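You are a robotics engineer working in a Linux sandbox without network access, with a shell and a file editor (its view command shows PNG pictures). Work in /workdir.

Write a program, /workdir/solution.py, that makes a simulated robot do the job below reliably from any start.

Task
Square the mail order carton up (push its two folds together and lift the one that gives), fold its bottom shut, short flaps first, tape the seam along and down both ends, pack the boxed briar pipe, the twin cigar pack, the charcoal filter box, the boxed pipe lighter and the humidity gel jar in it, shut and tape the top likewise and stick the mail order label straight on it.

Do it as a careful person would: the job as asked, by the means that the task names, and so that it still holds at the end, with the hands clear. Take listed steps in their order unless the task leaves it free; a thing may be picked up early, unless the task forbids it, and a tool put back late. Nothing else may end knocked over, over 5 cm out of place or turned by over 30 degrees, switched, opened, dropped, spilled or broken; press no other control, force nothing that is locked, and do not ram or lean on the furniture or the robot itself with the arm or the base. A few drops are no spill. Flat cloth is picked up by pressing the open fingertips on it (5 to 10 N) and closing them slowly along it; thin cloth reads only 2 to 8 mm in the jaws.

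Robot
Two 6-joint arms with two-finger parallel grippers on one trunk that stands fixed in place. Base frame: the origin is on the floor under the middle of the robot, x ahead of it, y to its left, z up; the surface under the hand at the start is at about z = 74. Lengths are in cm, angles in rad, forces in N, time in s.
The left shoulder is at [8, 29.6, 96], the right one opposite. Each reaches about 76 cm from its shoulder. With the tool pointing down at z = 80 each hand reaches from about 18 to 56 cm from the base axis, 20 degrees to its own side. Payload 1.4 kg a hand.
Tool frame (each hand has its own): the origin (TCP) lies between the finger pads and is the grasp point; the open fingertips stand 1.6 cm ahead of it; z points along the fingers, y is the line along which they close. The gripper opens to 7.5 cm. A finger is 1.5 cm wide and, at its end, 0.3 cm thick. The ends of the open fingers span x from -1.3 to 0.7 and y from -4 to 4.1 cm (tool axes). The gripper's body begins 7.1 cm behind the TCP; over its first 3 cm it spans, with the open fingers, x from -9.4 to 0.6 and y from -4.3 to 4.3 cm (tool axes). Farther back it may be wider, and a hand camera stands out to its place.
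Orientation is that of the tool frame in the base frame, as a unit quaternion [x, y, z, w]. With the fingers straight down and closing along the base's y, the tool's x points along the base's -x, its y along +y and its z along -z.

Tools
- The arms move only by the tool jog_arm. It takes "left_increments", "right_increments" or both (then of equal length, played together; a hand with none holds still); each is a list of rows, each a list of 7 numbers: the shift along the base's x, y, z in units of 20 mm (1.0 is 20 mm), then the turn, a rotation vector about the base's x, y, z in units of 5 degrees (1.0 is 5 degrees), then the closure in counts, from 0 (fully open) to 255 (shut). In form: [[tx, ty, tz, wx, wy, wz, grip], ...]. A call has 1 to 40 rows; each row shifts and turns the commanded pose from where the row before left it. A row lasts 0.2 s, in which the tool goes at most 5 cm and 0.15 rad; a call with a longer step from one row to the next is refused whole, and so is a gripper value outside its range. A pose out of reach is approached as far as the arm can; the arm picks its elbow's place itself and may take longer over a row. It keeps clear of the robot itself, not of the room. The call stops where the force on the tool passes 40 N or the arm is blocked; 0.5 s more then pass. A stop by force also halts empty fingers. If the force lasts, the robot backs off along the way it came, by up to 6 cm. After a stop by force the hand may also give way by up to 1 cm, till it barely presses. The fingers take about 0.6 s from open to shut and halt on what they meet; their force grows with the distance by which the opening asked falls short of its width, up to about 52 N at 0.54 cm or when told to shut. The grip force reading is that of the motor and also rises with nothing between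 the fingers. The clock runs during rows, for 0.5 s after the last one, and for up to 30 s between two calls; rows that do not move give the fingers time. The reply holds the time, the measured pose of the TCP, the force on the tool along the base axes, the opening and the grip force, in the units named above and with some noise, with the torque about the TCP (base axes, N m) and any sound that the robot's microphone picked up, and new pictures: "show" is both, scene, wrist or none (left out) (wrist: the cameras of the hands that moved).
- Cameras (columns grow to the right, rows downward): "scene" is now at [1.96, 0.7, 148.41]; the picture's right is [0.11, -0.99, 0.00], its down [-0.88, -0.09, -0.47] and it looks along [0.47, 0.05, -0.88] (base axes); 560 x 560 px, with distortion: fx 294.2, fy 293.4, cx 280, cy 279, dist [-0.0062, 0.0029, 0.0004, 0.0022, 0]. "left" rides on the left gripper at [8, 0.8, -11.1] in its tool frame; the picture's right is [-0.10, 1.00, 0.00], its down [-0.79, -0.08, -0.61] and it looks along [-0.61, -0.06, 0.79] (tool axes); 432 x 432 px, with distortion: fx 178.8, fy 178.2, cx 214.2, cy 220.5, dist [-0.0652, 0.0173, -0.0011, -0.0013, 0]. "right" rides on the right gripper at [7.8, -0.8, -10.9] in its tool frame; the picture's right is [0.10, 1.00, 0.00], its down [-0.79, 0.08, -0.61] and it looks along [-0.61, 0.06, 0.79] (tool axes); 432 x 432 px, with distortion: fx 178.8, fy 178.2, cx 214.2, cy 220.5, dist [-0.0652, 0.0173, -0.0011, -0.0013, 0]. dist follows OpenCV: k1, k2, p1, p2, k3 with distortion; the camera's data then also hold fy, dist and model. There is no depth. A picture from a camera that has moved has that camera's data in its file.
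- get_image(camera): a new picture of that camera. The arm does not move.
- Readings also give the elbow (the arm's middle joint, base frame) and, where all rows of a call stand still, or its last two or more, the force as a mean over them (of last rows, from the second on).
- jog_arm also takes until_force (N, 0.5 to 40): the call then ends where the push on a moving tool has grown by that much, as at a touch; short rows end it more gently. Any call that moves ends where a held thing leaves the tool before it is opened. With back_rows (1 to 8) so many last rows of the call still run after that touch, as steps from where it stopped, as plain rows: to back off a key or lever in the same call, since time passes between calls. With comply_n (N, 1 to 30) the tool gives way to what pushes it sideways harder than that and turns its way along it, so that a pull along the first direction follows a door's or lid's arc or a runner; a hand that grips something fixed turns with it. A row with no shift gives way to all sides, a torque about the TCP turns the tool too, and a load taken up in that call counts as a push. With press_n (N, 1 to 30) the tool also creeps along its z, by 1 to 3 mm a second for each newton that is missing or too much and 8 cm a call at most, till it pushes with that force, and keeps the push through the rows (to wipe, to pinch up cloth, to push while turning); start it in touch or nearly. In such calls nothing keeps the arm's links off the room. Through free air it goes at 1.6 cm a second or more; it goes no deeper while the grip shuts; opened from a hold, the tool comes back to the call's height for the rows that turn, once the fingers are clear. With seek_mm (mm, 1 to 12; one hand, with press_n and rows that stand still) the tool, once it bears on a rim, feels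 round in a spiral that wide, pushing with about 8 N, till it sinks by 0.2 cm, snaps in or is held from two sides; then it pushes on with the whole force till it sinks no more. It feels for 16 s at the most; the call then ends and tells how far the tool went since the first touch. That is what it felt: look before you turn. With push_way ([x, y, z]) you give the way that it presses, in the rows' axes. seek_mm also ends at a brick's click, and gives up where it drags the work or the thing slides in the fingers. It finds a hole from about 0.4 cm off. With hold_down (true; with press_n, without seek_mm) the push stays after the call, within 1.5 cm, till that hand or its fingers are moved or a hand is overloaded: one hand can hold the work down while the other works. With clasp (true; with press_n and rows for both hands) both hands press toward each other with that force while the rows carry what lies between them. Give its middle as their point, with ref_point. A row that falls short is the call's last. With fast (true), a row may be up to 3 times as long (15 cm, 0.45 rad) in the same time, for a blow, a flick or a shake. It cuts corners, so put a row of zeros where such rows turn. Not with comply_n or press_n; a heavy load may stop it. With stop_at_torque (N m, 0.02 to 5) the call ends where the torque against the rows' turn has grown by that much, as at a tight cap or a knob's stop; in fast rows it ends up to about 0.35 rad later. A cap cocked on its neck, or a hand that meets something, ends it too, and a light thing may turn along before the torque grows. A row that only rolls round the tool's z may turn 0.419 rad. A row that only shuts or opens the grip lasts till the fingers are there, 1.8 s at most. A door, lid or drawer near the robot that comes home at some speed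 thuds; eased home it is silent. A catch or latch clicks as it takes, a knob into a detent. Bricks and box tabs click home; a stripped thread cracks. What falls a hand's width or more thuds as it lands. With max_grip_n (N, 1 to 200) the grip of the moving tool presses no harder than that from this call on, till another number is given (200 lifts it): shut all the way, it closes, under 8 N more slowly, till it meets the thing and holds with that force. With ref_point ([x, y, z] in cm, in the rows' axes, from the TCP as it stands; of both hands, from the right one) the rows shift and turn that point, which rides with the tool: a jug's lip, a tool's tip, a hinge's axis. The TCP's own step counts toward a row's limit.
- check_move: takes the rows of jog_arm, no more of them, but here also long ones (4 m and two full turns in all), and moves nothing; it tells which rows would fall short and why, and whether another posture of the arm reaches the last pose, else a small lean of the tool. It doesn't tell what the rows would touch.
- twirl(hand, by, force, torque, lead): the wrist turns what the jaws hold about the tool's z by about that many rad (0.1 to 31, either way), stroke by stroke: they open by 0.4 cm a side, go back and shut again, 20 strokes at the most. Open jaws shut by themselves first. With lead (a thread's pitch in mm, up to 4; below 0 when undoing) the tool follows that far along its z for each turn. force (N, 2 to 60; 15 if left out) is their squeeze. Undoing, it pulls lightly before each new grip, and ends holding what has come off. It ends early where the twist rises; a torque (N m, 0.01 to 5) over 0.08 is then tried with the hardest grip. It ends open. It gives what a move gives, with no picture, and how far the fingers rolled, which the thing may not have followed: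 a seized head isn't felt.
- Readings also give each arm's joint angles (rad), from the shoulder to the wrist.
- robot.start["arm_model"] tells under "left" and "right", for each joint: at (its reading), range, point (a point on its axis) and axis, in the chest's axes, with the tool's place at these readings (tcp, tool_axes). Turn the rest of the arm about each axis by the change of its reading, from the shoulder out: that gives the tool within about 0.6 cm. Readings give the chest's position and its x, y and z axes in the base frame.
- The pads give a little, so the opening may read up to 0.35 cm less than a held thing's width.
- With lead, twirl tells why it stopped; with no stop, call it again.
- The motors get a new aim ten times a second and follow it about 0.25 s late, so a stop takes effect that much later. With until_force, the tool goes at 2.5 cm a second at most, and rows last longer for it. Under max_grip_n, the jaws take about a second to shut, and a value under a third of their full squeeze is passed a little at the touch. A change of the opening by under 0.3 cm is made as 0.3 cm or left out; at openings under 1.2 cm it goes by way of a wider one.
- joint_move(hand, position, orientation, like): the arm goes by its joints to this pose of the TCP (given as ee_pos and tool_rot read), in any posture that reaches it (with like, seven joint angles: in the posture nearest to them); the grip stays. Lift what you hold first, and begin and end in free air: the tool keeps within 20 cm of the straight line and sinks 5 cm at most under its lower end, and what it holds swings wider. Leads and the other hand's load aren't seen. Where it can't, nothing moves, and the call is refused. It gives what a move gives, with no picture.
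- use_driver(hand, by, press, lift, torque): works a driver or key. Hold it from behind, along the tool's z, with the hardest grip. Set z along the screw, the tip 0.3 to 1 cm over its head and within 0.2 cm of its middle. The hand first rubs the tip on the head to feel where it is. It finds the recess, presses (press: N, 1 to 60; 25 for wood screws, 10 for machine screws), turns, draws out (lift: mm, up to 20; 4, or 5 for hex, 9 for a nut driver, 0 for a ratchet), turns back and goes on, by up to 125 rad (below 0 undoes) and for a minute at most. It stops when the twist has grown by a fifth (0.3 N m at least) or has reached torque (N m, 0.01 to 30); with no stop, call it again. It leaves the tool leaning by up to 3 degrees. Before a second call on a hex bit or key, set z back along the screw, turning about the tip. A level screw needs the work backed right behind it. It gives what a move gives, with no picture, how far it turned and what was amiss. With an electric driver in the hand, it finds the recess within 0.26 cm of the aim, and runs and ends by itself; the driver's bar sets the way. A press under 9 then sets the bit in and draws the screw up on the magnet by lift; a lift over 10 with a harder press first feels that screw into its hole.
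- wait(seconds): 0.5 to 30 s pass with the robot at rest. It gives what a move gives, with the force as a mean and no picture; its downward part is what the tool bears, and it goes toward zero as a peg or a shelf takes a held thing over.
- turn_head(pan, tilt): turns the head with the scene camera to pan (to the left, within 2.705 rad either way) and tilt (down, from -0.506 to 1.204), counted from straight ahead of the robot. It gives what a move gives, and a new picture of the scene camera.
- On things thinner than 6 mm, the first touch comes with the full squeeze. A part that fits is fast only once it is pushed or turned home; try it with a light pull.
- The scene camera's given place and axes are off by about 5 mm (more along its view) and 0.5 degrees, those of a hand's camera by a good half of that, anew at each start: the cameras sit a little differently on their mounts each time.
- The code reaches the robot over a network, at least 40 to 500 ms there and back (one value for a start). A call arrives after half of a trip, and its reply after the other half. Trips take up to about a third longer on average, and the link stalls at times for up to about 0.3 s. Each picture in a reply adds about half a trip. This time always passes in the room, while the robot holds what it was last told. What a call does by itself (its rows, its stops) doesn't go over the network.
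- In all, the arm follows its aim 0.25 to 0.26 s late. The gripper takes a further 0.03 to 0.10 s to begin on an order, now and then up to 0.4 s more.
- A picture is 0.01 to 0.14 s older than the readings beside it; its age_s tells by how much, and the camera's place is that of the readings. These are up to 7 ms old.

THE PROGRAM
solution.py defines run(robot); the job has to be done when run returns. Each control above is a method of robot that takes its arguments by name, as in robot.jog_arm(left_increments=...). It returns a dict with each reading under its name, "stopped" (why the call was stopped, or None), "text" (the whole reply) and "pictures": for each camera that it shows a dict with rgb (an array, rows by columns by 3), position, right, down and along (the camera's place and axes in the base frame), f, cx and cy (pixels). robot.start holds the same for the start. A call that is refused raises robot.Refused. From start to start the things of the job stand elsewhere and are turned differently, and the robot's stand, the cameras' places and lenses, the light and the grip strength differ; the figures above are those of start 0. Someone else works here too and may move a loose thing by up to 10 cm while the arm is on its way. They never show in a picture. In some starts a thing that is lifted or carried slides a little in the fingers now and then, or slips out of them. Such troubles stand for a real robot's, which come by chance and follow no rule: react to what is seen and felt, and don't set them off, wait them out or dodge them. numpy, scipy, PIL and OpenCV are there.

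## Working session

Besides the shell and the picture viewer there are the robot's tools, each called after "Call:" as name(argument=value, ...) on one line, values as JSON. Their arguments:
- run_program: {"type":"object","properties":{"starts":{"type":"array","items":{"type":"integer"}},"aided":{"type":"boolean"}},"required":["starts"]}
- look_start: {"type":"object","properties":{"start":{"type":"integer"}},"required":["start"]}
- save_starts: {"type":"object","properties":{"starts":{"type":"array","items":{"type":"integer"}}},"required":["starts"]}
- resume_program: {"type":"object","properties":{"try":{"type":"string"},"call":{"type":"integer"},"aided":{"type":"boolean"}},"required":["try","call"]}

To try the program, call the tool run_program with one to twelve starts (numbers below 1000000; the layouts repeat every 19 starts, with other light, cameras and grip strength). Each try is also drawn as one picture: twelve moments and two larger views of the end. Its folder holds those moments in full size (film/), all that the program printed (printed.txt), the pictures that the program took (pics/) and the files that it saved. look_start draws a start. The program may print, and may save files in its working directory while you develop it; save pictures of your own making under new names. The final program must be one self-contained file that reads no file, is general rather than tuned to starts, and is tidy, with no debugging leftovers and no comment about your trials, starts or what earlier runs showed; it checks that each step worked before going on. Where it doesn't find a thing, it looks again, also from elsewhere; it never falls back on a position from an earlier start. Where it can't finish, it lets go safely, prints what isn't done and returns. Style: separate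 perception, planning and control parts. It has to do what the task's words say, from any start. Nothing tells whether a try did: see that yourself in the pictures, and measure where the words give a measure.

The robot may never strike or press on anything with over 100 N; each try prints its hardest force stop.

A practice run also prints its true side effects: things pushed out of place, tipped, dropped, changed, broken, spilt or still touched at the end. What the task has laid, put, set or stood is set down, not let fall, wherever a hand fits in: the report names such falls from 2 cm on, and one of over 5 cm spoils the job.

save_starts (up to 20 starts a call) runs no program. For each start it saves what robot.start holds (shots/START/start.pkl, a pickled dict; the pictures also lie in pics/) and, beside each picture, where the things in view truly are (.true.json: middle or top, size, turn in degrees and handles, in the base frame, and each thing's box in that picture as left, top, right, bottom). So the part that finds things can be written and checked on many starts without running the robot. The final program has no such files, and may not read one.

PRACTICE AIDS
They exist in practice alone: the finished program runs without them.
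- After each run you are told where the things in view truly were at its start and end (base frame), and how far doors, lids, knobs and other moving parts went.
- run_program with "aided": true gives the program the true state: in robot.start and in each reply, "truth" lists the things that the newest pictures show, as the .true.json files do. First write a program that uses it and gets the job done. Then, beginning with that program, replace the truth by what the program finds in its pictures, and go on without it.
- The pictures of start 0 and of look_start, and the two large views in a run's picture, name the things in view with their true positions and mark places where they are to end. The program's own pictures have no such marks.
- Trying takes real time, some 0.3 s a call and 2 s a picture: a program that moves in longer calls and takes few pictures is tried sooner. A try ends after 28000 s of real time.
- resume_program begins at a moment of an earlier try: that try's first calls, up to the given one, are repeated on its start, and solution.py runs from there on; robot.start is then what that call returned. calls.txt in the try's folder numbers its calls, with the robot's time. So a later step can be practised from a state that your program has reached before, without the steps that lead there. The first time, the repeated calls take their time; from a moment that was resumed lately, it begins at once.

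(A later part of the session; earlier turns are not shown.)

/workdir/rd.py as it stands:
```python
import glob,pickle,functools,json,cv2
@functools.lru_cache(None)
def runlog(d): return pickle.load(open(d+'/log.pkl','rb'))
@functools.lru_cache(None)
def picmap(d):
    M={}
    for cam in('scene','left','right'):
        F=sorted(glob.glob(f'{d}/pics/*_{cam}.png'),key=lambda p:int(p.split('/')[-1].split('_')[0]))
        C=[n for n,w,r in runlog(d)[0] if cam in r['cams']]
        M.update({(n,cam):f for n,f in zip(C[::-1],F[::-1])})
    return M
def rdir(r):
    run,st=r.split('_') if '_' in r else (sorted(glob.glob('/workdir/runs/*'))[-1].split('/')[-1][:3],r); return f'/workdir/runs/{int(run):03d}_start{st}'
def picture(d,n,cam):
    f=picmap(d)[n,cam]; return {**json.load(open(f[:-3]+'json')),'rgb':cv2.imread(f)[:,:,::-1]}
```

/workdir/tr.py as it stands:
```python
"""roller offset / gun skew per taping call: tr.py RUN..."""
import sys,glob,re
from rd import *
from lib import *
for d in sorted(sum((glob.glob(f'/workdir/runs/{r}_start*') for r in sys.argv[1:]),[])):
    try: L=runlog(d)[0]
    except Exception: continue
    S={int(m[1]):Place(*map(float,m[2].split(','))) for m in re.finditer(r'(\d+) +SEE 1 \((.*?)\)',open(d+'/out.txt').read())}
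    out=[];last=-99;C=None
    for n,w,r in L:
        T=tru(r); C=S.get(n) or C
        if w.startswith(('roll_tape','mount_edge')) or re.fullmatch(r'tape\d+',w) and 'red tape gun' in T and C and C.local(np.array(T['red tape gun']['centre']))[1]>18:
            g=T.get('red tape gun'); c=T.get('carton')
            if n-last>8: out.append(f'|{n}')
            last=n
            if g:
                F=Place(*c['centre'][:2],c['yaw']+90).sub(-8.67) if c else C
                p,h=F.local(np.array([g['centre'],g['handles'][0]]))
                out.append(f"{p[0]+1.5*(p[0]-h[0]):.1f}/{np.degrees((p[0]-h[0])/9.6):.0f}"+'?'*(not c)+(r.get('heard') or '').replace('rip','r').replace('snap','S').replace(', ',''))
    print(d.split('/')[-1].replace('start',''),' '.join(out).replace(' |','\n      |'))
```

Call:
run_program(starts=[221,222,223,224,225,226,227,228,229,230,231,233], aided=true)

```text
start 221: the program ran to its end; ended at 1508 s after 650 calls; force stops 0; side effects: none; picture: runs/091_start221/film.png
truly, at the start (base frame, cm): mail order carton middle [34.0, -8.7, 74.2], turned -100.0 degrees; boxed briar pipe middle [57.9, 16.9, 75.9], turned 105.0 degrees; mail order carton inside top [29.6, -8.0, 82.8], turned -100.0 degrees; twin cigar pack middle [44.7, 14.8, 75.3], turned -104.0 degrees; charcoal filter box middle [33.4, 10.9, 75.7], turned 151.0 degrees; boxed pipe lighter middle [59.3, 3.3, 75.4], turned -159.0 degrees; humidity gel jar middle [29.4, 21.6, 75.9], turned -65.0 degrees; mail order label middle [44.4, -47.6, 81.5], turned -100.0 degrees; mail order carton back wall middle [31.0, -25.5, 75.2], turned to 178.0 degrees (shut 90.0, open 0.0); mail order carton back top flap middle [40.3, -27.1, 75.2], turned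 to 0.0 degrees (shut 90.0, open 0.0); mail order carton front top flap middle [43.2, -10.4, 74.2], turned to 0.0 degrees (shut 90.0, open 0.0); mail order carton back bottom flap middle [21.8, -23.9, 75.2], turned to 0.0 degrees (shut 90.0, open 0.0); mail order carton left wall middle [34.7, -4.8, 74.9], turned to 2.0 degrees (shut 90.0, open 0.0); mail order carton left top flap middle [43.5, -6.3, 74.9], turned to 0.0 degrees (shut 90.0, open 0.0); mail order carton front bottom flap middle [24.7, -7.1, 74.2], turned to 0.0 degrees (shut 90.0, open 0.0); mail order carton left bottom flap middle [25.8, -3.2, 74.9], turned to 0.0 degrees (shut 90.0, open 0.0)
truly, at the end (base frame, cm): mail order carton middle [48.1, -10.1, 79.2], turned -50.0 degrees; mail order label middle [43.7, -13.3, 84.6], turned -140.0 degrees; red tape gun middle [29.2, -57.9, 76.9], turned 11.0 degrees; label feeder middle [47.0, -48.1, 77.7], turned -100.0 degrees; mail order carton back top flap middle [38.4, -18.9, 84.3], turned to 90.2 degrees (shut 90.0, open 0.0); mail order carton back wall middle [35.1, -21.6, 79.2], turned to 91.6 degrees (shut 90.0, open 0.0)
truly, parts that move: mail order carton back wall turns from 90 (shut) to 0 (open) degrees: 178 at the start, 69.8 to 178 on the way, 91.6 at the end; mail order carton back top flap turns from 90 (shut) to 0 (open) degrees: 0 at the start, -0.5 to 90.3 on the way, 90.2 at the end; mail order carton front top flap turns from 90 (shut) to 0 (open) degrees: 0 at the start, -3 to 90.3 on the way, 90.2 at the end; mail order carton back bottom flap turns from 90 (shut) to 0 (open) degrees: 0 at the start, -5.8 to 90.3 on the way, 90 at the end; mail order carton left wall turns from 90 (shut) to 0 (open) degrees: 2 at the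 start, 2 to 110.2 on the way, 88.4 at the end; mail order carton left top flap turns from 90 (shut) to 0 (open) degrees: 0 at the start, -1.4 to 120.4 on the way, 90 at the end; mail order carton front bottom flap turns from 90 (shut) to 0 (open) degrees: 0 at the start, 0 to 90.3 on the way, 90 at the end; mail order carton left bottom flap turns from 90 (shut) to 0 (open) degrees: 0 at the start, 0 to 132.6 on the way, 89.7 at the end

start 222: the program ran to its end; ended at 1011 s after 457 calls; force stops 0; side effects: none; picture: runs/091_start222/film.png
truly, at the start (base frame, cm): mail order carton middle [42.6, 4.1, 74.2], turned -101.0 degrees; boxed briar pipe middle [51.7, 35.2, 75.9], turned -85.0 degrees; mail order carton inside top [38.3, 5.0, 82.8], turned -101.0 degrees; twin cigar pack middle [43.8, 31.0, 75.3], turned -93.0 degrees; charcoal filter box middle [35.2, 28.3, 75.7], turned -115.0 degrees; boxed pipe lighter middle [30.2, 41.8, 75.4], turned 45.0 degrees; humidity gel jar middle [25.6, 32.8, 75.9], turned -81.0 degrees; mail order label middle [68.4, -28.1, 81.5], turned -104.0 degrees; mail order carton back bottom flap middle [30.1, -10.7, 75.2], turned to 0.0 degrees (shut 90.0, open 0.0); mail order carton front bottom flap middle [33.4, 6.0, 74.2], turned to 0.0 degrees (shut 90.0, open 0.0); mail order carton left bottom flap middle [34.6, 9.8, 74.9], turned to 0.0 degrees (shut 90.0, open 0.0); mail order carton back wall middle [39.3, -12.5, 75.2], turned to 178.0 degrees (shut 90.0, open 0.0); mail order carton left wall middle [43.4, 8.0, 74.9], turned to 2.0 degrees (shut 90.0, open 0.0); mail order carton back top flap middle [48.4, -14.4, 75.2], turned to 0.0 degrees (shut 90.0, open 0.0); mail order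 carton front top flap middle [51.8, 2.2, 74.2], turned to 0.0 degrees (shut 90.0, open 0.0); mail order carton left top flap middle [52.3, 6.2, 74.9], turned to 0.0 degrees (shut 90.0, open 0.0)
truly, at the end (base frame, cm): mail order carton middle [48.6, -9.2, 79.2], turned -43.0 degrees; mail order label middle [44.7, -13.1, 84.6], turned -134.0 degrees; red tape gun middle [46.9, -44.1, 76.9], turned 36.0 degrees; mail order carton back top flap middle [40.0, -19.0, 84.3], turned to 90.2 degrees (shut 90.0, open 0.0); mail order carton back wall middle [37.0, -22.1, 79.2], turned to 91.2 degrees (shut 90.0, open 0.0)
truly, parts that move: mail order carton back bottom flap turns from 90 (shut) to 0 (open) degrees: 0 at the start, -5.7 to 90.2 on the way, 90 at the end; mail order carton front bottom flap turns from 90 (shut) to 0 (open) degrees: 0 at the start, -0.2 to 90.3 on the way, 90 at the end; mail order carton left bottom flap turns from 90 (shut) to 0 (open) degrees: 0 at the start, 0 to 133.2 on the way, 89.7 at the end; mail order carton back wall turns from 90 (shut) to 0 (open) degrees: 178 at the start, 69.7 to 178 on the way, 91.2 at the end; mail order carton left wall turns from 90 (shut) to 0 (open) degrees: 2 at the start, 2 to 110.3 on the way, 88.8 at the end; mail order carton back top flap turns from 90 (shut) to 0 (open) degrees: 0 at the start, -0.7 to 90.3 on the way, 90.2 at the end; mail order carton front top flap turns from 90 (shut) to 0 (open) degrees: 0 at the start, -2.6 to 90.2 on the way, 90.2 at the end; mail order carton left top flap turns from 90 (shut) to 0 (open) degrees: 0 at the start, -1.4 to 121.1 on the way, 89.9 at the end

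start 223: the program ran to its end; ended at 1169 s after 483 calls; force stops 0; side effects: none; picture: runs/091_start223/film.png
truly, at the start (base frame, cm): mail order carton middle [47.5, 1.9, 74.2], turned -93.0 degrees; boxed briar pipe middle [68.4, 19.7, 75.9], turned -28.0 degrees; mail order carton inside top [43.1, 2.2, 82.8], turned -93.0 degrees; twin cigar pack middle [59.0, 34.2, 75.3], turned 73.0 degrees; charcoal filter box middle [49.0, 43.2, 75.7], turned -147.0 degrees; boxed pipe lighter middle [45.7, 21.8, 75.4], turned -101.0 degrees; humidity gel jar middle [34.9, 23.8, 75.9], turned 72.0 degrees; mail order label middle [62.4, -35.5, 81.5], turned -93.0 degrees; mail order carton back bottom flap middle [37.2, -14.5, 75.2], turned to 0.0 degrees (shut 90.0, open 0.0); mail order carton front bottom flap middle [38.2, 2.5, 74.2], turned to 0.0 degrees (shut 90.0, open 0.0); mail order carton back wall middle [46.6, -15.0, 75.2], turned to 178.0 degrees (shut 90.0, open 0.0); mail order carton left bottom flap middle [38.8, 6.5, 74.9], turned to 0.0 degrees (shut 90.0, open 0.0); mail order carton left wall middle [47.8, 5.9, 74.9], turned to 2.0 degrees (shut 90.0, open 0.0); mail order carton back top flap middle [55.9, -15.6, 75.2], turned to 0.0 degrees (shut 90.0, open 0.0); mail order carton front top flap middle [56.9, 1.4, 74.2], turned to 0.0 degrees (shut 90.0, open 0.0); mail order carton left top flap middle [56.7, 5.4, 74.9], turned to 0.0 degrees (shut 90.0, open 0.0)
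truly, at the end (base frame, cm): mail order carton middle [50.7, 0.7, 79.2], turned -26.0 degrees; mail order label middle [48.3, -3.8, 84.5], turned -117.0 degrees; red tape gun middle [46.2, -48.3, 76.9], turned 6.0 degrees
truly, parts that move: mail order carton back bottom flap turns from 90 (shut) to 0 (open) degrees: 0 at the start, -5.6 to 90.2 on the way, 90 at the end; mail order carton front bottom flap turns from 90 (shut) to 0 (open) degrees: 0 at the start, -0.4 to 90.3 on the way, 90 at the end; mail order carton back wall turns from 90 (shut) to 0 (open) degrees: 178 at the start, 70.1 to 178 on the way, 91.6 at the end; mail order carton left bottom flap turns from 90 (shut) to 0 (open) degrees: 0 at the start, 0 to 136.2 on the way, 89.7 at the end; mail order carton left wall turns from 90 (shut) to 0 (open) degrees: 2 at the start, 2 to 109.9 on the way, 88.4 at the end; mail order carton back top flap turns from 90 (shut) to 0 (open) degrees: 0 at the start, -1.8 to 90.3 on the way, 90.2 at the end; mail order carton front top flap turns from 90 (shut) to 0 (open) degrees: 0 at the start, -3.4 to 90.3 on the way, 90.3 at the end; mail order carton left top flap turns from 90 (shut) to 0 (open) degrees: 0 at the start, -1.5 to 117.2 on the way, 90 at the end

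start 224: the program ran to its end; ended at 1278 s after 544 calls; force stops 0; side effects: none; picture: runs/091_start224/film.png
truly, at the start (base frame, cm): mail order carton middle [44.0, -17.1, 74.2], turned -97.0 degrees; boxed briar pipe middle [65.8, 3.0, 75.9], turned 126.0 degrees; mail order carton inside top [39.6, -16.6, 82.8], turned -97.0 degrees; twin cigar pack middle [42.6, 4.9, 75.3], turned 126.0 degrees; charcoal filter box middle [47.6, 18.2, 75.7], turned -102.0 degrees; boxed pipe lighter middle [51.9, 27.2, 75.4], turned 63.0 degrees; humidity gel jar middle [62.7, 22.4, 75.9], turned 127.0 degrees; mail order label middle [68.0, -50.2, 81.5], turned -114.0 degrees; mail order carton back bottom flap middle [32.6, -32.8, 75.2], turned to 0.0 degrees (shut 90.0, open 0.0); mail order carton back wall middle [41.9, -34.0, 75.2], turned to 178.0 degrees (shut 90.0, open 0.0); red tape gun middle [44.3, -67.5, 76.9], turned -3.0 degrees; mail order carton back top flap middle [51.2, -35.2, 75.2], turned to 0.0 degrees (shut 90.0, open 0.0); mail order carton front bottom flap middle [34.7, -16.0, 74.2], turned to 0.0 degrees (shut 90.0, open 0.0)
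truly, at the end (base frame, cm): mail order carton middle [49.7, -1.0, 79.2], turned -29.0 degrees; mail order label middle [46.4, -5.8, 84.6], turned -119.0 degrees
truly, parts that move: mail order carton back bottom flap turns from 90 (shut) to 0 (open) degrees: 0 at the start, -6.3 to 90.2 on the way, 90 at the end; mail order carton back wall turns from 90 (shut) to 0 (open) degrees: 178 at the start, 70.7 to 178 on the way, 90.8 at the end; mail order carton back top flap turns from 90 (shut) to 0 (open) degrees: 0 at the start, -2.9 to 90.3 on the way, 90.2 at the end; mail order carton front bottom flap turns from 90 (shut) to 0 (open) degrees: 0 at the start, -3.3 to 90.3 on the way, 90 at the end; mail order carton left wall turns from 90 (shut) to 0 (open) degrees: 2 at the start, 2 to 109.3 on the way, 89.2 at the end; mail order carton left bottom flap turns from 90 (shut) to 0 (open) degrees: 0 at the start, 0 to 131.6 on the way, 89.7 at the end; mail order carton front top flap turns from 90 (shut) to 0 (open) degrees: 0 at the start, -3.4 to 90.3 on the way, 90.2 at the end; mail order carton left top flap turns from 90 (shut) to 0 (open) degrees: 0 at the start, -1.3 to 102.2 on the way, 89.9 at the end

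start 225: the program ran to its end; ended at 1221 s after 529 calls; force stops 0; side effects: none; picture: runs/091_start225/film.png
truly, at the start (base frame, cm): boxed briar pipe middle [65.8, 5.6, 75.9], turned 116.0 degrees; mail order carton inside top [36.0, -12.1, 82.8], turned -102.0 degrees; twin cigar pack middle [48.3, 4.9, 75.3], turned 176.0 degrees; charcoal filter box middle [61.5, -6.4, 75.7], turned -61.0 degrees; boxed pipe lighter middle [54.2, 21.8, 75.4], turned 12.0 degrees; humidity gel jar middle [30.5, 13.1, 75.9], turned -5.0 degrees; mail order label middle [49.1, -52.4, 81.5], turned -102.0 degrees; mail order carton back bottom flap middle [27.5, -27.6, 75.2], turned to 0.0 degrees (shut 90.0, open 0.0); mail order carton back wall middle [36.7, -29.6, 75.2], turned to 178.0 degrees (shut 90.0, open 0.0); mail order carton front bottom flap middle [31.2, -11.0, 74.2], turned to 0.0 degrees (shut 90.0, open 0.0); mail order carton left bottom flap middle [32.4, -7.2, 74.9], turned to 0.0 degrees (shut 90.0, open 0.0); mail order carton back top flap middle [45.8, -31.7, 75.2], turned to 0.0 degrees (shut 90.0, open 0.0); mail order carton left wall middle [41.2, -9.1, 74.9], turned to 2.0 degrees (shut 90.0, open 0.0); mail order carton front top flap middle [49.5, -15.1, 74.2], turned to 0.0 degrees (shut 90.0, open 0.0); mail order carton left top flap middle [50.0, -11.1, 74.9], turned to 0.0 degrees (shut 90.0, open 0.0); label feeder middle [51.6, -52.9, 77.7], turned -102.0 degrees
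truly, at the end (base frame, cm): mail order carton middle [50.8, -5.8, 79.2], turned -37.0 degrees; mail order label middle [46.8, -9.1, 84.6], turned -125.0 degrees; red tape gun middle [31.4, -62.9, 76.9], turned 1.0 degrees; label feeder middle [51.6, -52.9, 77.7], turned -102.0 degrees
truly, parts that move: mail order carton back bottom flap turns from 90 (shut) to 0 (open) degrees: 0 at the start, -5.8 to 90.1 on the way, 90 at the end; mail order carton back wall turns from 90 (shut) to 0 (open) degrees: 178 at the start, 69.7 to 178 on the way, 91.4 at the end; mail order carton front bottom flap turns from 90 (shut) to 0 (open) degrees: 0 at the start, -0.1 to 90.3 on the way, 90 at the end; mail order carton left bottom flap turns from 90 (shut) to 0 (open) degrees: 0 at the start, 0 to 139.3 on the way, 89.7 at the end; mail order carton back top flap turns from 90 (shut) to 0 (open) degrees: 0 at the start, -1.3 to 90.3 on the way, 90.2 at the end; mail order carton left wall turns from 90 (shut) to 0 (open) degrees: 2 at the start, 2 to 110.3 on the way, 88.6 at the end; mail order carton front top flap turns from 90 (shut) to 0 (open) degrees: 0 at the start, -2.5 to 90.2 on the way, 90.2 at the end; mail order carton left top flap turns from 90 (shut) to 0 (open) degrees: 0 at the start, -1.3 to 118.2 on the way, 89.9 at the end

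start 226: the program ran to its end; ended at 1386 s after 613 calls; force stops 0; side effects: wc carton left is still touched; picture: runs/091_start226/film.png
truly, at the start (base frame, cm): boxed briar pipe middle [43.2, -30.4, 75.9], turned -130.0 degrees; mail order carton inside top [21.7, -16.9, 82.8], turned -122.0 degrees; twin cigar pack middle [50.5, -4.4, 75.3], turned -139.0 degrees; charcoal filter box middle [42.5, 3.3, 75.7], turned 90.0 degrees; boxed pipe lighter middle [31.0, 13.5, 75.4], turned -137.0 degrees; humidity gel jar middle [41.9, 16.0, 75.9], turned 11.0 degrees; mail order label middle [20.4, -59.2, 81.5], turned -122.0 degrees; mail order carton front top flap middle [33.4, -24.2, 74.2], turned to 0.0 degrees (shut 90.0, open 0.0); mail order carton back top flap middle [24.3, -38.6, 75.2], turned to 0.0 degrees (shut 90.0, open 0.0); mail order carton left top flap middle [35.2, -20.6, 74.9], turned to 0.0 degrees (shut 90.0, open 0.0); mail order carton back wall middle [16.4, -33.6, 75.2], turned to 178.0 degrees (shut 90.0, open 0.0); mail order carton left wall middle [27.6, -15.8, 74.9], turned to 2.0 degrees (shut 90.0, open 0.0); mail order carton front bottom flap middle [17.5, -14.2, 74.2], turned to 0.0 degrees (shut 90.0, open 0.0); mail order carton back bottom flap middle [8.5, -28.6, 75.2], turned to 0.0 degrees (shut 90.0, open 0.0); mail order carton left bottom flap middle [20.0, -11.0, 74.9], turned to 0.0 degrees (shut 90.0, open 0.0); carton leaflet middle [57.0, -42.1, 87.3], turned -122.0 degrees
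truly, at the end (base frame, cm): mail order carton middle [31.7, -0.8, 79.2], turned -12.0 degrees; boxed briar pipe middle [32.8, -13.2, 76.6], turned -12.0 degrees; twin cigar pack middle [34.7, -7.5, 76.0], turned 168.0 degrees; charcoal filter box middle [31.9, -7.1, 79.0], turned 168.0 degrees; boxed pipe lighter middle [30.9, -12.8, 79.8], turned 167.0 degrees; humidity gel jar middle [38.9, -8.5, 79.3], turned 58.0 degrees; mail order label middle [30.5, -4.3, 84.6], turned -82.0 degrees; label feeder middle [22.6, -60.6, 77.7], turned -122.0 degrees; red tape gun middle [0.2, -63.4, 76.9], turned -24.0 degrees
truly, parts that move: mail order carton front top flap turns from 90 (shut) to 0 (open) degrees: 0 at the start, -3 to 90.2 on the way, 90 at the end; mail order carton back top flap turns from 90 (shut) to 0 (open) degrees: 0 at the start, -0.4 to 90.3 on the way, 90 at the end; mail order carton left top flap turns from 90 (shut) to 0 (open) degrees: 0 at the start, -1.3 to 115.1 on the way, 89.8 at the end; mail order carton back wall turns from 90 (shut) to 0 (open) degrees: 178 at the start, 64.8 to 178 on the way, 91.2 at the end; mail order carton left wall turns from 90 (shut) to 0 (open) degrees: 2 at the start, 2 to 115.2 on the way, 88.8 at the end; mail order carton front bottom flap turns from 90 (shut) to 0 (open) degrees: 0 at the start, -0.2 to 90.3 on the way, 90 at the end; mail order carton back bottom flap turns from 90 (shut) to 0 (open) degrees: 0 at the start, -5.2 to 90.1 on the way, 90 at the end; mail order carton left bottom flap turns from 90 (shut) to 0 (open) degrees: 0 at the start, 0 to 138.3 on the way, 89.7 at the end

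start 227: the program ran to its end; ended at 48 s after 24 calls; force stops 0; side effects: none; picture: runs/091_start227/film.png
truly, at the start (base frame, cm): mail order carton middle [38.4, -10.3, 74.2], turned -80.0 degrees; boxed briar pipe middle [45.8, 10.4, 75.9], turned -172.0 degrees; mail order carton inside top [34.0, -11.1, 82.8], turned -80.0 degrees; twin cigar pack middle [52.7, 26.2, 75.3], turned -56.0 degrees; charcoal filter box middle [63.5, 8.4, 75.7], turned -64.0 degrees; boxed pipe lighter middle [29.7, 24.9, 75.4], turned -89.0 degrees; humidity gel jar middle [30.0, 9.6, 75.9], turned 98.0 degrees; mail order label middle [62.6, -40.3, 81.5], turned -115.0 degrees; mail order carton left bottom flap middle [28.9, -7.9, 74.9], turned to 0.0 degrees (shut 90.0, open 0.0); mail order carton front bottom flap middle [29.2, -11.9, 74.2], turned to 0.0 degrees (shut 90.0, open 0.0); mail order carton left wall middle [37.7, -6.4, 74.9], turned to 2.0 degrees (shut 90.0, open 0.0); mail order carton back bottom flap middle [32.1, -28.7, 75.2], turned to 0.0 degrees (shut 90.0, open 0.0); mail order carton left top flap middle [46.6, -4.8, 74.9], turned to 0.0 degrees (shut 90.0, open 0.0); mail order carton back wall middle [41.4, -27.0, 75.2], turned to 178.0 degrees (shut 90.0, open 0.0); mail order carton front top flap middle [47.7, -8.7, 74.2], turned to 0.0 degrees (shut 90.0, open 0.0); mail order carton back top flap middle [50.6, -25.4, 75.2], turned to 0.0 degrees (shut 90.0, open 0.0)
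truly, at the end (base frame, cm): mail order carton middle [38.4, -10.3, 74.2], turned -80.0 degrees; boxed briar pipe middle [45.8, 10.4, 75.9], turned -172.0 degrees; mail order carton inside top [34.0, -11.1, 82.8], turned -80.0 degrees; twin cigar pack middle [52.7, 26.2, 75.3], turned -56.0 degrees; charcoal filter box middle [63.5, 8.4, 75.7], turned -64.0 degrees; boxed pipe lighter middle [29.7, 24.9, 75.4], turned -89.0 degrees; humidity gel jar middle [30.0, 9.6, 75.9], turned 98.0 degrees; mail order label middle [62.6, -40.3, 81.5], turned -115.0 degrees; mail order carton back bottom flap middle [32.1, -28.7, 75.2], turned to 0.0 degrees (shut 90.0, open 0.0)
truly, parts that move: mail order carton left bottom flap turns from 90 (shut) to 0 (open) degrees: 0 at the start, 0 to 0 on the way, 0 at the end; mail order carton front bottom flap turns from 90 (shut) to 0 (open) degrees: 0 at the start, 0 to 0 on the way, 0 at the end; mail order carton left wall turns from 90 (shut) to 0 (open) degrees: 2 at the start, 2 to 2 on the way, 2 at the end; mail order carton back bottom flap turns from 90 (shut) to 0 (open) degrees: 0 at the start, 0 to 0 on the way, 0 at the end; mail order carton left top flap turns from 90 (shut) to 0 (open) degrees: 0 at the start, 0 to 0 on the way, 0 at the end; mail order carton back wall turns from 90 (shut) to 0 (open) degrees: 178 at the start, 178 to 178 on the way, 178 at the end; mail order carton front top flap turns from 90 (shut) to 0 (open) degrees: 0 at the start, 0 to 0 on the way, 0 at the end; mail order carton back top flap turns from 90 (shut) to 0 (open) degrees: 0 at the start, 0 to 0 on the way, 0 at the end

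start 228: the program ran to its end; ended at 1151 s after 510 calls; force stops 0; side effects: none; picture: runs/091_start228/film.png
truly, at the start (base frame, cm): mail order carton middle [42.8, -0.1, 74.2], turned -88.0 degrees; boxed briar pipe middle [44.4, 19.7, 75.9], turned -165.0 degrees; mail order carton inside top [38.4, -0.3, 82.8], turned -88.0 degrees; twin cigar pack middle [31.8, 36.4, 75.3], turned -160.0 degrees; charcoal filter box middle [23.6, 16.2, 75.7], turned -39.0 degrees; boxed pipe lighter middle [40.1, 27.8, 75.4], turned -156.0 degrees; humidity gel jar middle [32.1, 24.3, 75.9], turned -75.0 degrees; mail order label middle [65.2, -36.1, 81.5], turned -83.0 degrees; mail order carton front bottom flap middle [33.4, -0.4, 74.2], turned to 0.0 degrees (shut 90.0, open 0.0); mail order carton left bottom flap middle [33.7, 3.6, 74.9], turned to 0.0 degrees (shut 90.0, open 0.0); mail order carton back bottom flap middle [33.9, -17.4, 75.2], turned to 0.0 degrees (shut 90.0, open 0.0); mail order carton left wall middle [42.7, 3.9, 74.9], turned to 2.0 degrees (shut 90.0, open 0.0); mail order carton back wall middle [43.3, -17.1, 75.2], turned to 178.0 degrees (shut 90.0, open 0.0); mail order carton left top flap middle [51.7, 4.1, 74.9], turned to 0.0 degrees (shut 90.0, open 0.0); mail order carton front top flap middle [52.2, 0.1, 74.2], turned to 0.0 degrees (shut 90.0, open 0.0); mail order carton back top flap middle [52.7, -16.9, 75.2], turned to 0.0 degrees (shut 90.0, open 0.0)
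truly, at the end (base frame, cm): mail order carton middle [49.3, -6.6, 79.2], turned -40.0 degrees; mail order label middle [45.9, -10.9, 84.6], turned -132.0 degrees; red tape gun middle [44.2, -56.4, 76.9], turned 4.0 degrees
truly, parts that move: mail order carton front bottom flap turns from 90 (shut) to 0 (open) degrees: 0 at the start, -0.7 to 90.3 on the way, 90 at the end; mail order carton left bottom flap turns from 90 (shut) to 0 (open) degrees: 0 at the start, 0 to 133.1 on the way, 89.7 at the end; mail order carton back bottom flap turns from 90 (shut) to 0 (open) degrees: 0 at the start, -6 to 90 on the way, 90 at the end; mail order carton left wall turns from 90 (shut) to 0 (open) degrees: 2 at the start, 2 to 110.3 on the way, 88.6 at the end; mail order carton back wall turns from 90 (shut) to 0 (open) degrees: 178 at the start, 69.7 to 178 on the way, 91.4 at the end; mail order carton left top flap turns from 90 (shut) to 0 (open) degrees: 0 at the start, -1.3 to 122.2 on the way, 89.9 at the end; mail order carton front top flap turns from 90 (shut) to 0 (open) degrees: 0 at the start, -3.5 to 90.1 on the way, 90.1 at the end; mail order carton back top flap turns from 90 (shut) to 0 (open) degrees: 0 at the start, -0.8 to 90.3 on the way, 90.1 at the end

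start 229: the program ran to its end; ended at 1141 s after 503 calls; force stops 1, the hardest at 40 N; side effects: none; picture: runs/091_start229/film.png
truly, at the start (base frame, cm): boxed briar pipe middle [61.5, 14.1, 75.9], turned -130.0 degrees; mail order carton inside top [31.3, -11.8, 82.8], turned -98.0 degrees; twin cigar pack middle [44.8, 16.9, 75.3], turned 67.0 degrees; charcoal filter box middle [33.7, 3.7, 75.7], turned -7.0 degrees; boxed pipe lighter middle [34.4, 25.0, 75.4], turned -48.0 degrees; humidity gel jar middle [25.3, 9.3, 75.9], turned -55.0 degrees; mail order label middle [47.4, -50.9, 81.5], turned -98.0 degrees; mail order carton back wall middle [33.3, -29.2, 75.2], turned to 178.0 degrees (shut 90.0, open 0.0); mail order carton back bottom flap middle [24.0, -27.9, 75.2], turned to 0.0 degrees (shut 90.0, open 0.0); mail order carton back top flap middle [42.6, -30.6, 75.2], turned to 0.0 degrees (shut 90.0, open 0.0); mail order carton front bottom flap middle [26.4, -11.1, 74.2], turned to 0.0 degrees (shut 90.0, open 0.0); mail order carton left wall middle [36.3, -8.4, 74.9], turned to 2.0 degrees (shut 90.0, open 0.0); mail order carton left bottom flap middle [27.4, -7.2, 74.9], turned to 0.0 degrees (shut 90.0, open 0.0); mail order carton front top flap middle [45.0, -13.7, 74.2], turned to 0.0 degrees (shut 90.0, open 0.0); mail order carton left top flap middle [45.2, -9.7, 74.9], turned to 0.0 degrees (shut 90.0, open 0.0); label feeder middle [49.9, -51.3, 77.7], turned -98.0 degrees
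truly, at the end (base frame, cm): mail order carton middle [48.2, -9.2, 79.2], turned -45.0 degrees; mail order label middle [44.3, -12.3, 84.5], turned -135.0 degrees; red tape gun middle [30.4, -62.1, 76.9], turned 6.0 degrees; label feeder middle [49.9, -51.3, 77.7], turned -98.0 degrees; mail order carton back top flap middle [39.2, -18.7, 84.3], turned to 90.2 degrees (shut 90.0, open 0.0); mail order carton back wall middle [36.1, -21.7, 79.2], turned to 91.6 degrees (shut 90.0, open 0.0)
truly, parts that move: mail order carton back wall turns from 90 (shut) to 0 (open) degrees: 178 at the start, 69.2 to 178 on the way, 91.6 at the end; mail order carton back bottom flap turns from 90 (shut) to 0 (open) degrees: 0 at the start, -5.6 to 90.2 on the way, 90 at the end; mail order carton back top flap turns from 90 (shut) to 0 (open) degrees: 0 at the start, -0.3 to 90.3 on the way, 90.2 at the end; mail order carton front bottom flap turns from 90 (shut) to 0 (open) degrees: 0 at the start, 0 to 90.3 on the way, 90 at the end; mail order carton left wall turns from 90 (shut) to 0 (open) degrees: 2 at the start, 2 to 110.8 on the way, 88.4 at the end; mail order carton left bottom flap turns from 90 (shut) to 0 (open) degrees: 0 at the start, 0 to 139.8 on the way, 89.7 at the end; mail order carton front top flap turns from 90 (shut) to 0 (open) degrees: 0 at the start, -3.4 to 90.2 on the way, 90.2 at the end; mail order carton left top flap turns from 90 (shut) to 0 (open) degrees: 0 at the start, -1.3 to 120.2 on the way, 89.9 at the end

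start 230: the program ran to its end; ended at 1283 s after 517 calls; force stops 0; side effects: none; picture: runs/091_start230/film.png
truly, at the start (base frame, cm): mail order carton middle [47.9, -8.3, 74.2], turned -83.0 degrees; boxed briar pipe middle [69.9, 3.8, 75.9], turned -16.0 degrees; mail order carton inside top [43.5, -8.9, 82.8], turned -83.0 degrees; twin cigar pack middle [54.0, 27.5, 75.3], turned -89.0 degrees; charcoal filter box middle [52.2, 12.1, 75.7], turned -156.0 degrees; boxed pipe lighter middle [38.0, 33.1, 75.4], turned -170.0 degrees; humidity gel jar middle [42.4, 9.7, 75.9], turned 122.0 degrees; mail order label middle [70.1, -32.8, 81.5], turned -85.0 degrees; mail order carton front bottom flap middle [38.6, -9.5, 74.2], turned to 0.0 degrees (shut 90.0, open 0.0); mail order carton left bottom flap middle [38.5, -5.5, 74.9], turned to 0.0 degrees (shut 90.0, open 0.0); mail order carton back bottom flap middle [40.8, -26.3, 75.2], turned to 0.0 degrees (shut 90.0, open 0.0); mail order carton left wall middle [47.4, -4.3, 74.9], turned to 2.0 degrees (shut 90.0, open 0.0); mail order carton back wall middle [50.1, -25.1, 75.2], turned to 178.0 degrees (shut 90.0, open 0.0); mail order carton left top flap middle [56.3, -3.1, 74.9], turned to 0.0 degrees (shut 90.0, open 0.0); mail order carton front top flap middle [57.2, -7.1, 74.2], turned to 0.0 degrees (shut 90.0, open 0.0); mail order carton back top flap middle [59.4, -23.9, 75.2], turned to 0.0 degrees (shut 90.0, open 0.0)
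truly, at the end (base frame, cm): mail order carton middle [54.1, -2.1, 79.2], turned -31.0 degrees; mail order label middle [51.0, -6.2, 84.5], turned -121.0 degrees
truly, parts that move: mail order carton front bottom flap turns from 90 (shut) to 0 (open) degrees: 0 at the start, -0.5 to 90.3 on the way, 90 at the end; mail order carton left bottom flap turns from 90 (shut) to 0 (open) degrees: 0 at the start, 0 to 128.9 on the way, 89.7 at the end; mail order carton back bottom flap turns from 90 (shut) to 0 (open) degrees: 0 at the start, -6 to 90.3 on the way, 90 at the end; mail order carton left wall turns from 90 (shut) to 0 (open) degrees: 2 at the start, 2 to 110.9 on the way, 88.6 at the end; mail order carton back wall turns from 90 (shut) to 0 (open) degrees: 178 at the start, 69.1 to 178 on the way, 91.4 at the end; mail order carton left top flap turns from 90 (shut) to 0 (open) degrees: 0 at the start, -2.1 to 105 on the way, 89.9 at the end; mail order carton front top flap turns from 90 (shut) to 0 (open) degrees: 0 at the start, -3.3 to 90.3 on the way, 90.2 at the end; mail order carton back top flap turns from 90 (shut) to 0 (open) degrees: 0 at the start, 0 to 90.3 on the way, 90.2 at the end

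start 231: the program ran to its end; ended at 1121 s after 472 calls; force stops 0; side effects: none; picture: runs/091_start231/film.png
truly, at the start (base frame, cm): boxed briar pipe middle [60.2, 18.3, 75.9], turned -73.0 degrees; mail order carton inside top [31.5, -3.1, 82.8], turned -73.0 degrees; twin cigar pack middle [45.4, 31.7, 75.3], turned -93.0 degrees; charcoal filter box middle [27.0, 17.0, 75.7], turned -42.0 degrees; boxed pipe lighter middle [34.5, 32.0, 75.4], turned -76.0 degrees; humidity gel jar middle [25.4, 28.4, 75.9], turned 32.0 degrees; mail order carton front bottom flap middle [26.8, -4.5, 74.2], turned to 0.0 degrees (shut 90.0, open 0.0); mail order carton left bottom flap middle [26.0, -0.6, 74.9], turned to 0.0 degrees (shut 90.0, open 0.0); mail order carton left wall middle [34.7, 2.0, 74.9], turned to 2.0 degrees (shut 90.0, open 0.0); mail order carton back bottom flap middle [31.6, -20.8, 75.2], turned to 0.0 degrees (shut 90.0, open 0.0); mail order carton back wall middle [40.6, -18.2, 75.2], turned to 178.0 degrees (shut 90.0, open 0.0); mail order carton front top flap middle [44.8, 0.8, 74.2], turned to 0.0 degrees (shut 90.0, open 0.0); mail order carton left top flap middle [43.3, 4.5, 74.9], turned to 0.0 degrees (shut 90.0, open 0.0); mail order carton back top flap middle [49.6, -15.5, 75.2], turned to 0.0 degrees (shut 90.0, open 0.0); red tape gun middle [48.6, -38.0, 76.9], turned 15.0 degrees
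truly, at the end (base frame, cm): mail order carton middle [48.2, -1.2, 79.2], turned -23.0 degrees; mail order label middle [45.9, -5.4, 84.6], turned -112.0 degrees
truly, parts that move: mail order carton front bottom flap turns from 90 (shut) to 0 (open) degrees: 0 at the start, 0 to 90.3 on the way, 90 at the end; mail order carton left bottom flap turns from 90 (shut) to 0 (open) degrees: 0 at the start, -0.1 to 138 on the way, 89.7 at the end; mail order carton left wall turns from 90 (shut) to 0 (open) degrees: 2 at the start, 2 to 109.7 on the way, 88.6 at the end; mail order carton back bottom flap turns from 90 (shut) to 0 (open) degrees: 0 at the start, -5.4 to 90.3 on the way, 90 at the end; mail order carton back wall turns from 90 (shut) to 0 (open) degrees: 178 at the start, 70.3 to 178 on the way, 91.4 at the end; mail order carton front top flap turns from 90 (shut) to 0 (open) degrees: 0 at the start, -4.1 to 90.3 on the way, 90.2 at the end; mail order carton left top flap turns from 90 (shut) to 0 (open) degrees: 0 at the start, -1.3 to 118 on the way, 90 at the end; mail order carton back top flap turns from 90 (shut) to 0 (open) degrees: 0 at the start, -1.2 to 90.3 on the way, 90.2 at the end

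start 233: the program ran to its end; ended at 1156 s after 519 calls; force stops 0; side effects: none; picture: runs/091_start233/film.png
truly, at the start (base frame, cm): mail order carton middle [45.3, -7.8, 74.2], turned -57.0 degrees; boxed briar pipe middle [66.0, 13.5, 75.9], turned 26.0 degrees; mail order carton inside top [41.6, -10.2, 82.8], turned -57.0 degrees; twin cigar pack middle [51.7, 20.7, 75.3], turned -76.0 degrees; charcoal filter box middle [44.1, 13.9, 75.7], turned -75.0 degrees; boxed pipe lighter middle [60.3, 28.6, 75.4], turned -11.0 degrees; humidity gel jar middle [33.8, 15.0, 75.9], turned 126.0 degrees; mail order label middle [74.2, -41.8, 81.5], turned -95.0 degrees; mail order carton left bottom flap middle [35.6, -9.4, 74.9], turned to 0.0 degrees (shut 90.0, open 0.0); mail order carton front bottom flap middle [37.5, -12.9, 74.2], turned to 0.0 degrees (shut 90.0, open 0.0); mail order carton left wall middle [43.1, -4.4, 74.9], turned to 2.0 degrees (shut 90.0, open 0.0); mail order carton back bottom flap middle [46.8, -27.1, 75.2], turned to 0.0 degrees (shut 90.0, open 0.0); mail order carton left top flap middle [50.6, 0.5, 74.9], turned to 0.0 degrees (shut 90.0, open 0.0); mail order carton front top flap middle [53.2, -2.6, 74.2], turned to 0.0 degrees (shut 90.0, open 0.0); mail order carton back wall middle [54.7, -22.0, 75.2], turned to 178.0 degrees (shut 90.0, open 0.0); mail order carton back top flap middle [62.5, -16.8, 75.2], turned to 0.0 degrees (shut 90.0, open 0.0)
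truly, at the end (base frame, cm): mail order carton middle [51.6, -0.4, 79.2], turned -30.0 degrees; mail order label middle [49.0, -4.9, 84.6], turned -121.0 degrees
truly, parts that move: mail order carton left bottom flap turns from 90 (shut) to 0 (open) degrees: 0 at the start, 0 to 130.1 on the way, 89.7 at the end; mail order carton front bottom flap turns from 90 (shut) to 0 (open) degrees: 0 at the start, -6.1 to 90.3 on the way, 90 at the end; mail order carton left wall turns from 90 (shut) to 0 (open) degrees: 2 at the start, 2 to 109.9 on the way, 88.9 at the end; mail order carton back bottom flap turns from 90 (shut) to 0 (open) degrees: 0 at the start, -8.9 to 90.2 on the way, 90 at the end; mail order carton left top flap turns from 90 (shut) to 0 (open) degrees: 0 at the start, -2.1 to 112.4 on the way, 90 at the end; mail order carton front top flap turns from 90 (shut) to 0 (open) degrees: 0 at the start, -3.1 to 90.2 on the way, 90.2 at the end; mail order carton back wall turns from 90 (shut) to 0 (open) degrees: 178 at the start, 70.1 to 178 on the way, 91.1 at the end; mail order carton back top flap turns from 90 (shut) to 0 (open) degrees: 0 at the start, -3.9 to 90.3 on the way, 90.2 at the end
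```

```bash
cd /workdir && export OMP_NUM_THREADS=1; cp -r src src_091; grep -H "PRINT\|END" runs/091_start*/out.txt | cut -c10-150; sed -i "s/\.sub(-8.67) if c else C/ if c else C; F=min((F.sub(8.67),F.sub(-8.67)),key=lambda f:norm(f.at()-C.at())) if c else C/" tr.py; python3 tr.py 091
```

```text
start221/out.txt:59 PRINT Trouble: stopped in row 4 (left hand): the held thing left the tool; the commanded pose is now the measured one.
start221/out.txt:222 PRINT Trouble: the tape does not stick.
start221/out.txt:255 PRINT Trouble: the tape does not stick.
start221/out.txt:312 PRINT Trouble: the bottom is not taped from end to end.
start221/out.txt:557 PRINT Trouble: the tape does not stick.
start221/out.txt:644 END ok
start222/out.txt:25 PRINT Trouble: the cigar pack is not in the fingers.
start222/out.txt:36 PRINT Trouble: stopped in row 4 (left hand): the held thing left the tool; the commanded pose is now the measured one.
start222/out.txt:451 END ok
start223/out.txt:300 PRINT Trouble: stopped in row 4 (left hand): the held thing left the tool; the commanded pose is now the measured one.
start223/out.txt:480 END ok
start224/out.txt:136 PRINT Trouble: the left hand cannot get at the carton.
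start224/out.txt:154 PRINT Trouble: the left hand cannot get at the carton.
start224/out.txt:538 END ok
start225/out.txt:523 END ok
start226/out.txt:571 PRINT Trouble: the label is not straight on the carton.
start226/out.txt:581 PRINT Trouble: the label is not straight on the carton.
start226/out.txt:591 PRINT Trouble: the label is not straight on the carton.
start226/out.txt:601 PRINT Trouble: the label is not straight on the carton.
start226/out.txt:611 PRINT Trouble: the label is not straight on the carton.
start226/out.txt:612 END TROUBLE the label is not straight on the carton
start227/out.txt:12 PRINT Trouble: not found: label feeder.
start227/out.txt:23 END TROUBLE not found: label feeder
start228/out.txt:504 END ok
start229/out.txt:481 PRINT Trouble: stopped in row 2 (right hand): the force on the tool passed its limit at 40 N (the readings are from afte
start229/out.txt:497 END ok
start230/out.txt:514 END ok
start231/out.txt:469 END ok
start233/out.txt:93 PRINT Trouble: the flat carton is not in its place.
start233/out.txt:516 END ok
091_221 |215 -0.4/1 -0.9/0r -0.9/0r -1.5/-1rr -1.2/-1S
      |254 -1.2/1 -1.8/0
      |287 -0.8/0 -1.3/0r -1.5/-0r -1.1/0rr -1.1/0rSr -0.6/-1r -1.2/-4r -1.5/-4
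      |333 1.3/7 0.4/7r 0.5/7r 0.5/6rr 1.1/7rrrr 1.6/6r 1.3/6r 0.3/1
      |554 -0.8/1 -0.7/1rSr -1.3/0r -1.3/0
      |592 -0.3/1 -0.2/2rSr -0.8/0r -0.8/0rr -0.3/1rrr -0.2/-2r -0.3/-1rSr -0.9/-2
091_222 |175 0.0/-0 0.2/0r 0.2/0r 0.3/0rr -0.1/0rrr 0.6/-1r 0.1/-1r -0.6/-3
      |399 -0.3/1 -0.3/1rSr -0.8/-0r -0.7/0rr -0.5/-0rrr 0.0/-2r -0.1/-1rSr -1.1/-3
091_223 |168 -0.4/1 -0.6/0r -0.6/-0r -0.2/1rr -0.9/-1rrr -0.0/-1rr -0.7/-4r -0.7/-4
      |410 -0.3/1 -0.3/0rSr -0.6/-0rr -0.1/0rr -0.3/-1rrr 0.3/-2r -0.3/-3rSr -0.8/-3
091_224 |267 -0.5/0 -0.8/0r -0.9/0r -0.9/0rr -0.5/0rrr -0.0/-1r -0.1/-1r -0.6/-2
      |486 -0.3/1 -0.7/0rSr -0.7/-0r -0.9/0rr -0.7/1rrr -0.5/-1r -1.0/-2rSr -1.2/-1
091_225 |217 -0.3/1 -0.6/1r -0.8/0r -0.7/1rr -0.5/0rrr -0.1/-1r -0.2/-1r -0.6/-1
      |471 -0.4/1 -0.2/1rSr -0.7/0r -0.6/0rr -0.3/0rrr -0.1/-2r -0.6/-2rSr -0.8/-3
091_226 |262 -0.4/1 -0.8/1r -0.9/1r -0.8/0rr -0.6/0rrr 0.3/-0r -0.5/-3r -1.0/-4
      |506 -0.5/1 -0.5/1rrSr -0.7/-0r -0.8/0rr -0.5/0rrr -0.2/-2r -0.7/-2rSr -0.9/-2
091_227 
091_228 |215 0.4/3 0.1/2r -0.3/1r -0.1/2rr -0.3/2rrr 0.0/0r -0.2/0r -0.9/-1
      |437 0.5/3 0.5/3rSr -0.2/0r -0.2/1rr -0.2/1rrr 0.2/-1r 0.2/0rSr -0.2/-0
091_229 |200 -0.5/-0 -0.6/0r -0.8/-0r -0.5/-0rr -0.3/-1rrr 0.6/-1r 0.1/-2r -0.1/-2
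      |435 -0.3/0 0.1/1rSr -0.3/0r -0.3/0rr -0.3/-0rrr -0.1/-2rr -0.3/-2rSr -0.5/-2
091_230 |227 -0.2/-1 -0.1/-0r 0.0/0r 0.2/0rr 0.1/-0rrr 0.7/-1r 0.4/-2r -0.1/-3
      |447 0.4/0 0.3/-0rSr 0.2/0r 0.3/0rr 0.6/0rrr 0.7/-2r 0.3/-2rSr -0.1/-2
091_231 |167 -0.3/-1 -0.4/-0r -0.4/0r -0.1/0rr -0.4/-1rrr 0.5/-1r 0.2/-1r -0.5/-3
      |394 -0.2/1 -0.3/0rSr -0.6/-0r -0.2/0rr 0.1/-1rrr 0.4/-3r 0.2/-2rSr -0.5/-4
091_233 |231 -0.3/-0 -0.2/1r -0.3/0r -0.3/0rr -0.5/0rrr 0.2/-1r -0.0/-1r -0.8/-2
      |449 0.2/1 0.3/1rrSr -0.1/0r -0.1/1rr -0.4/-0rrr 0.3/-1r -0.1/-1rSr -0.6/-2
```

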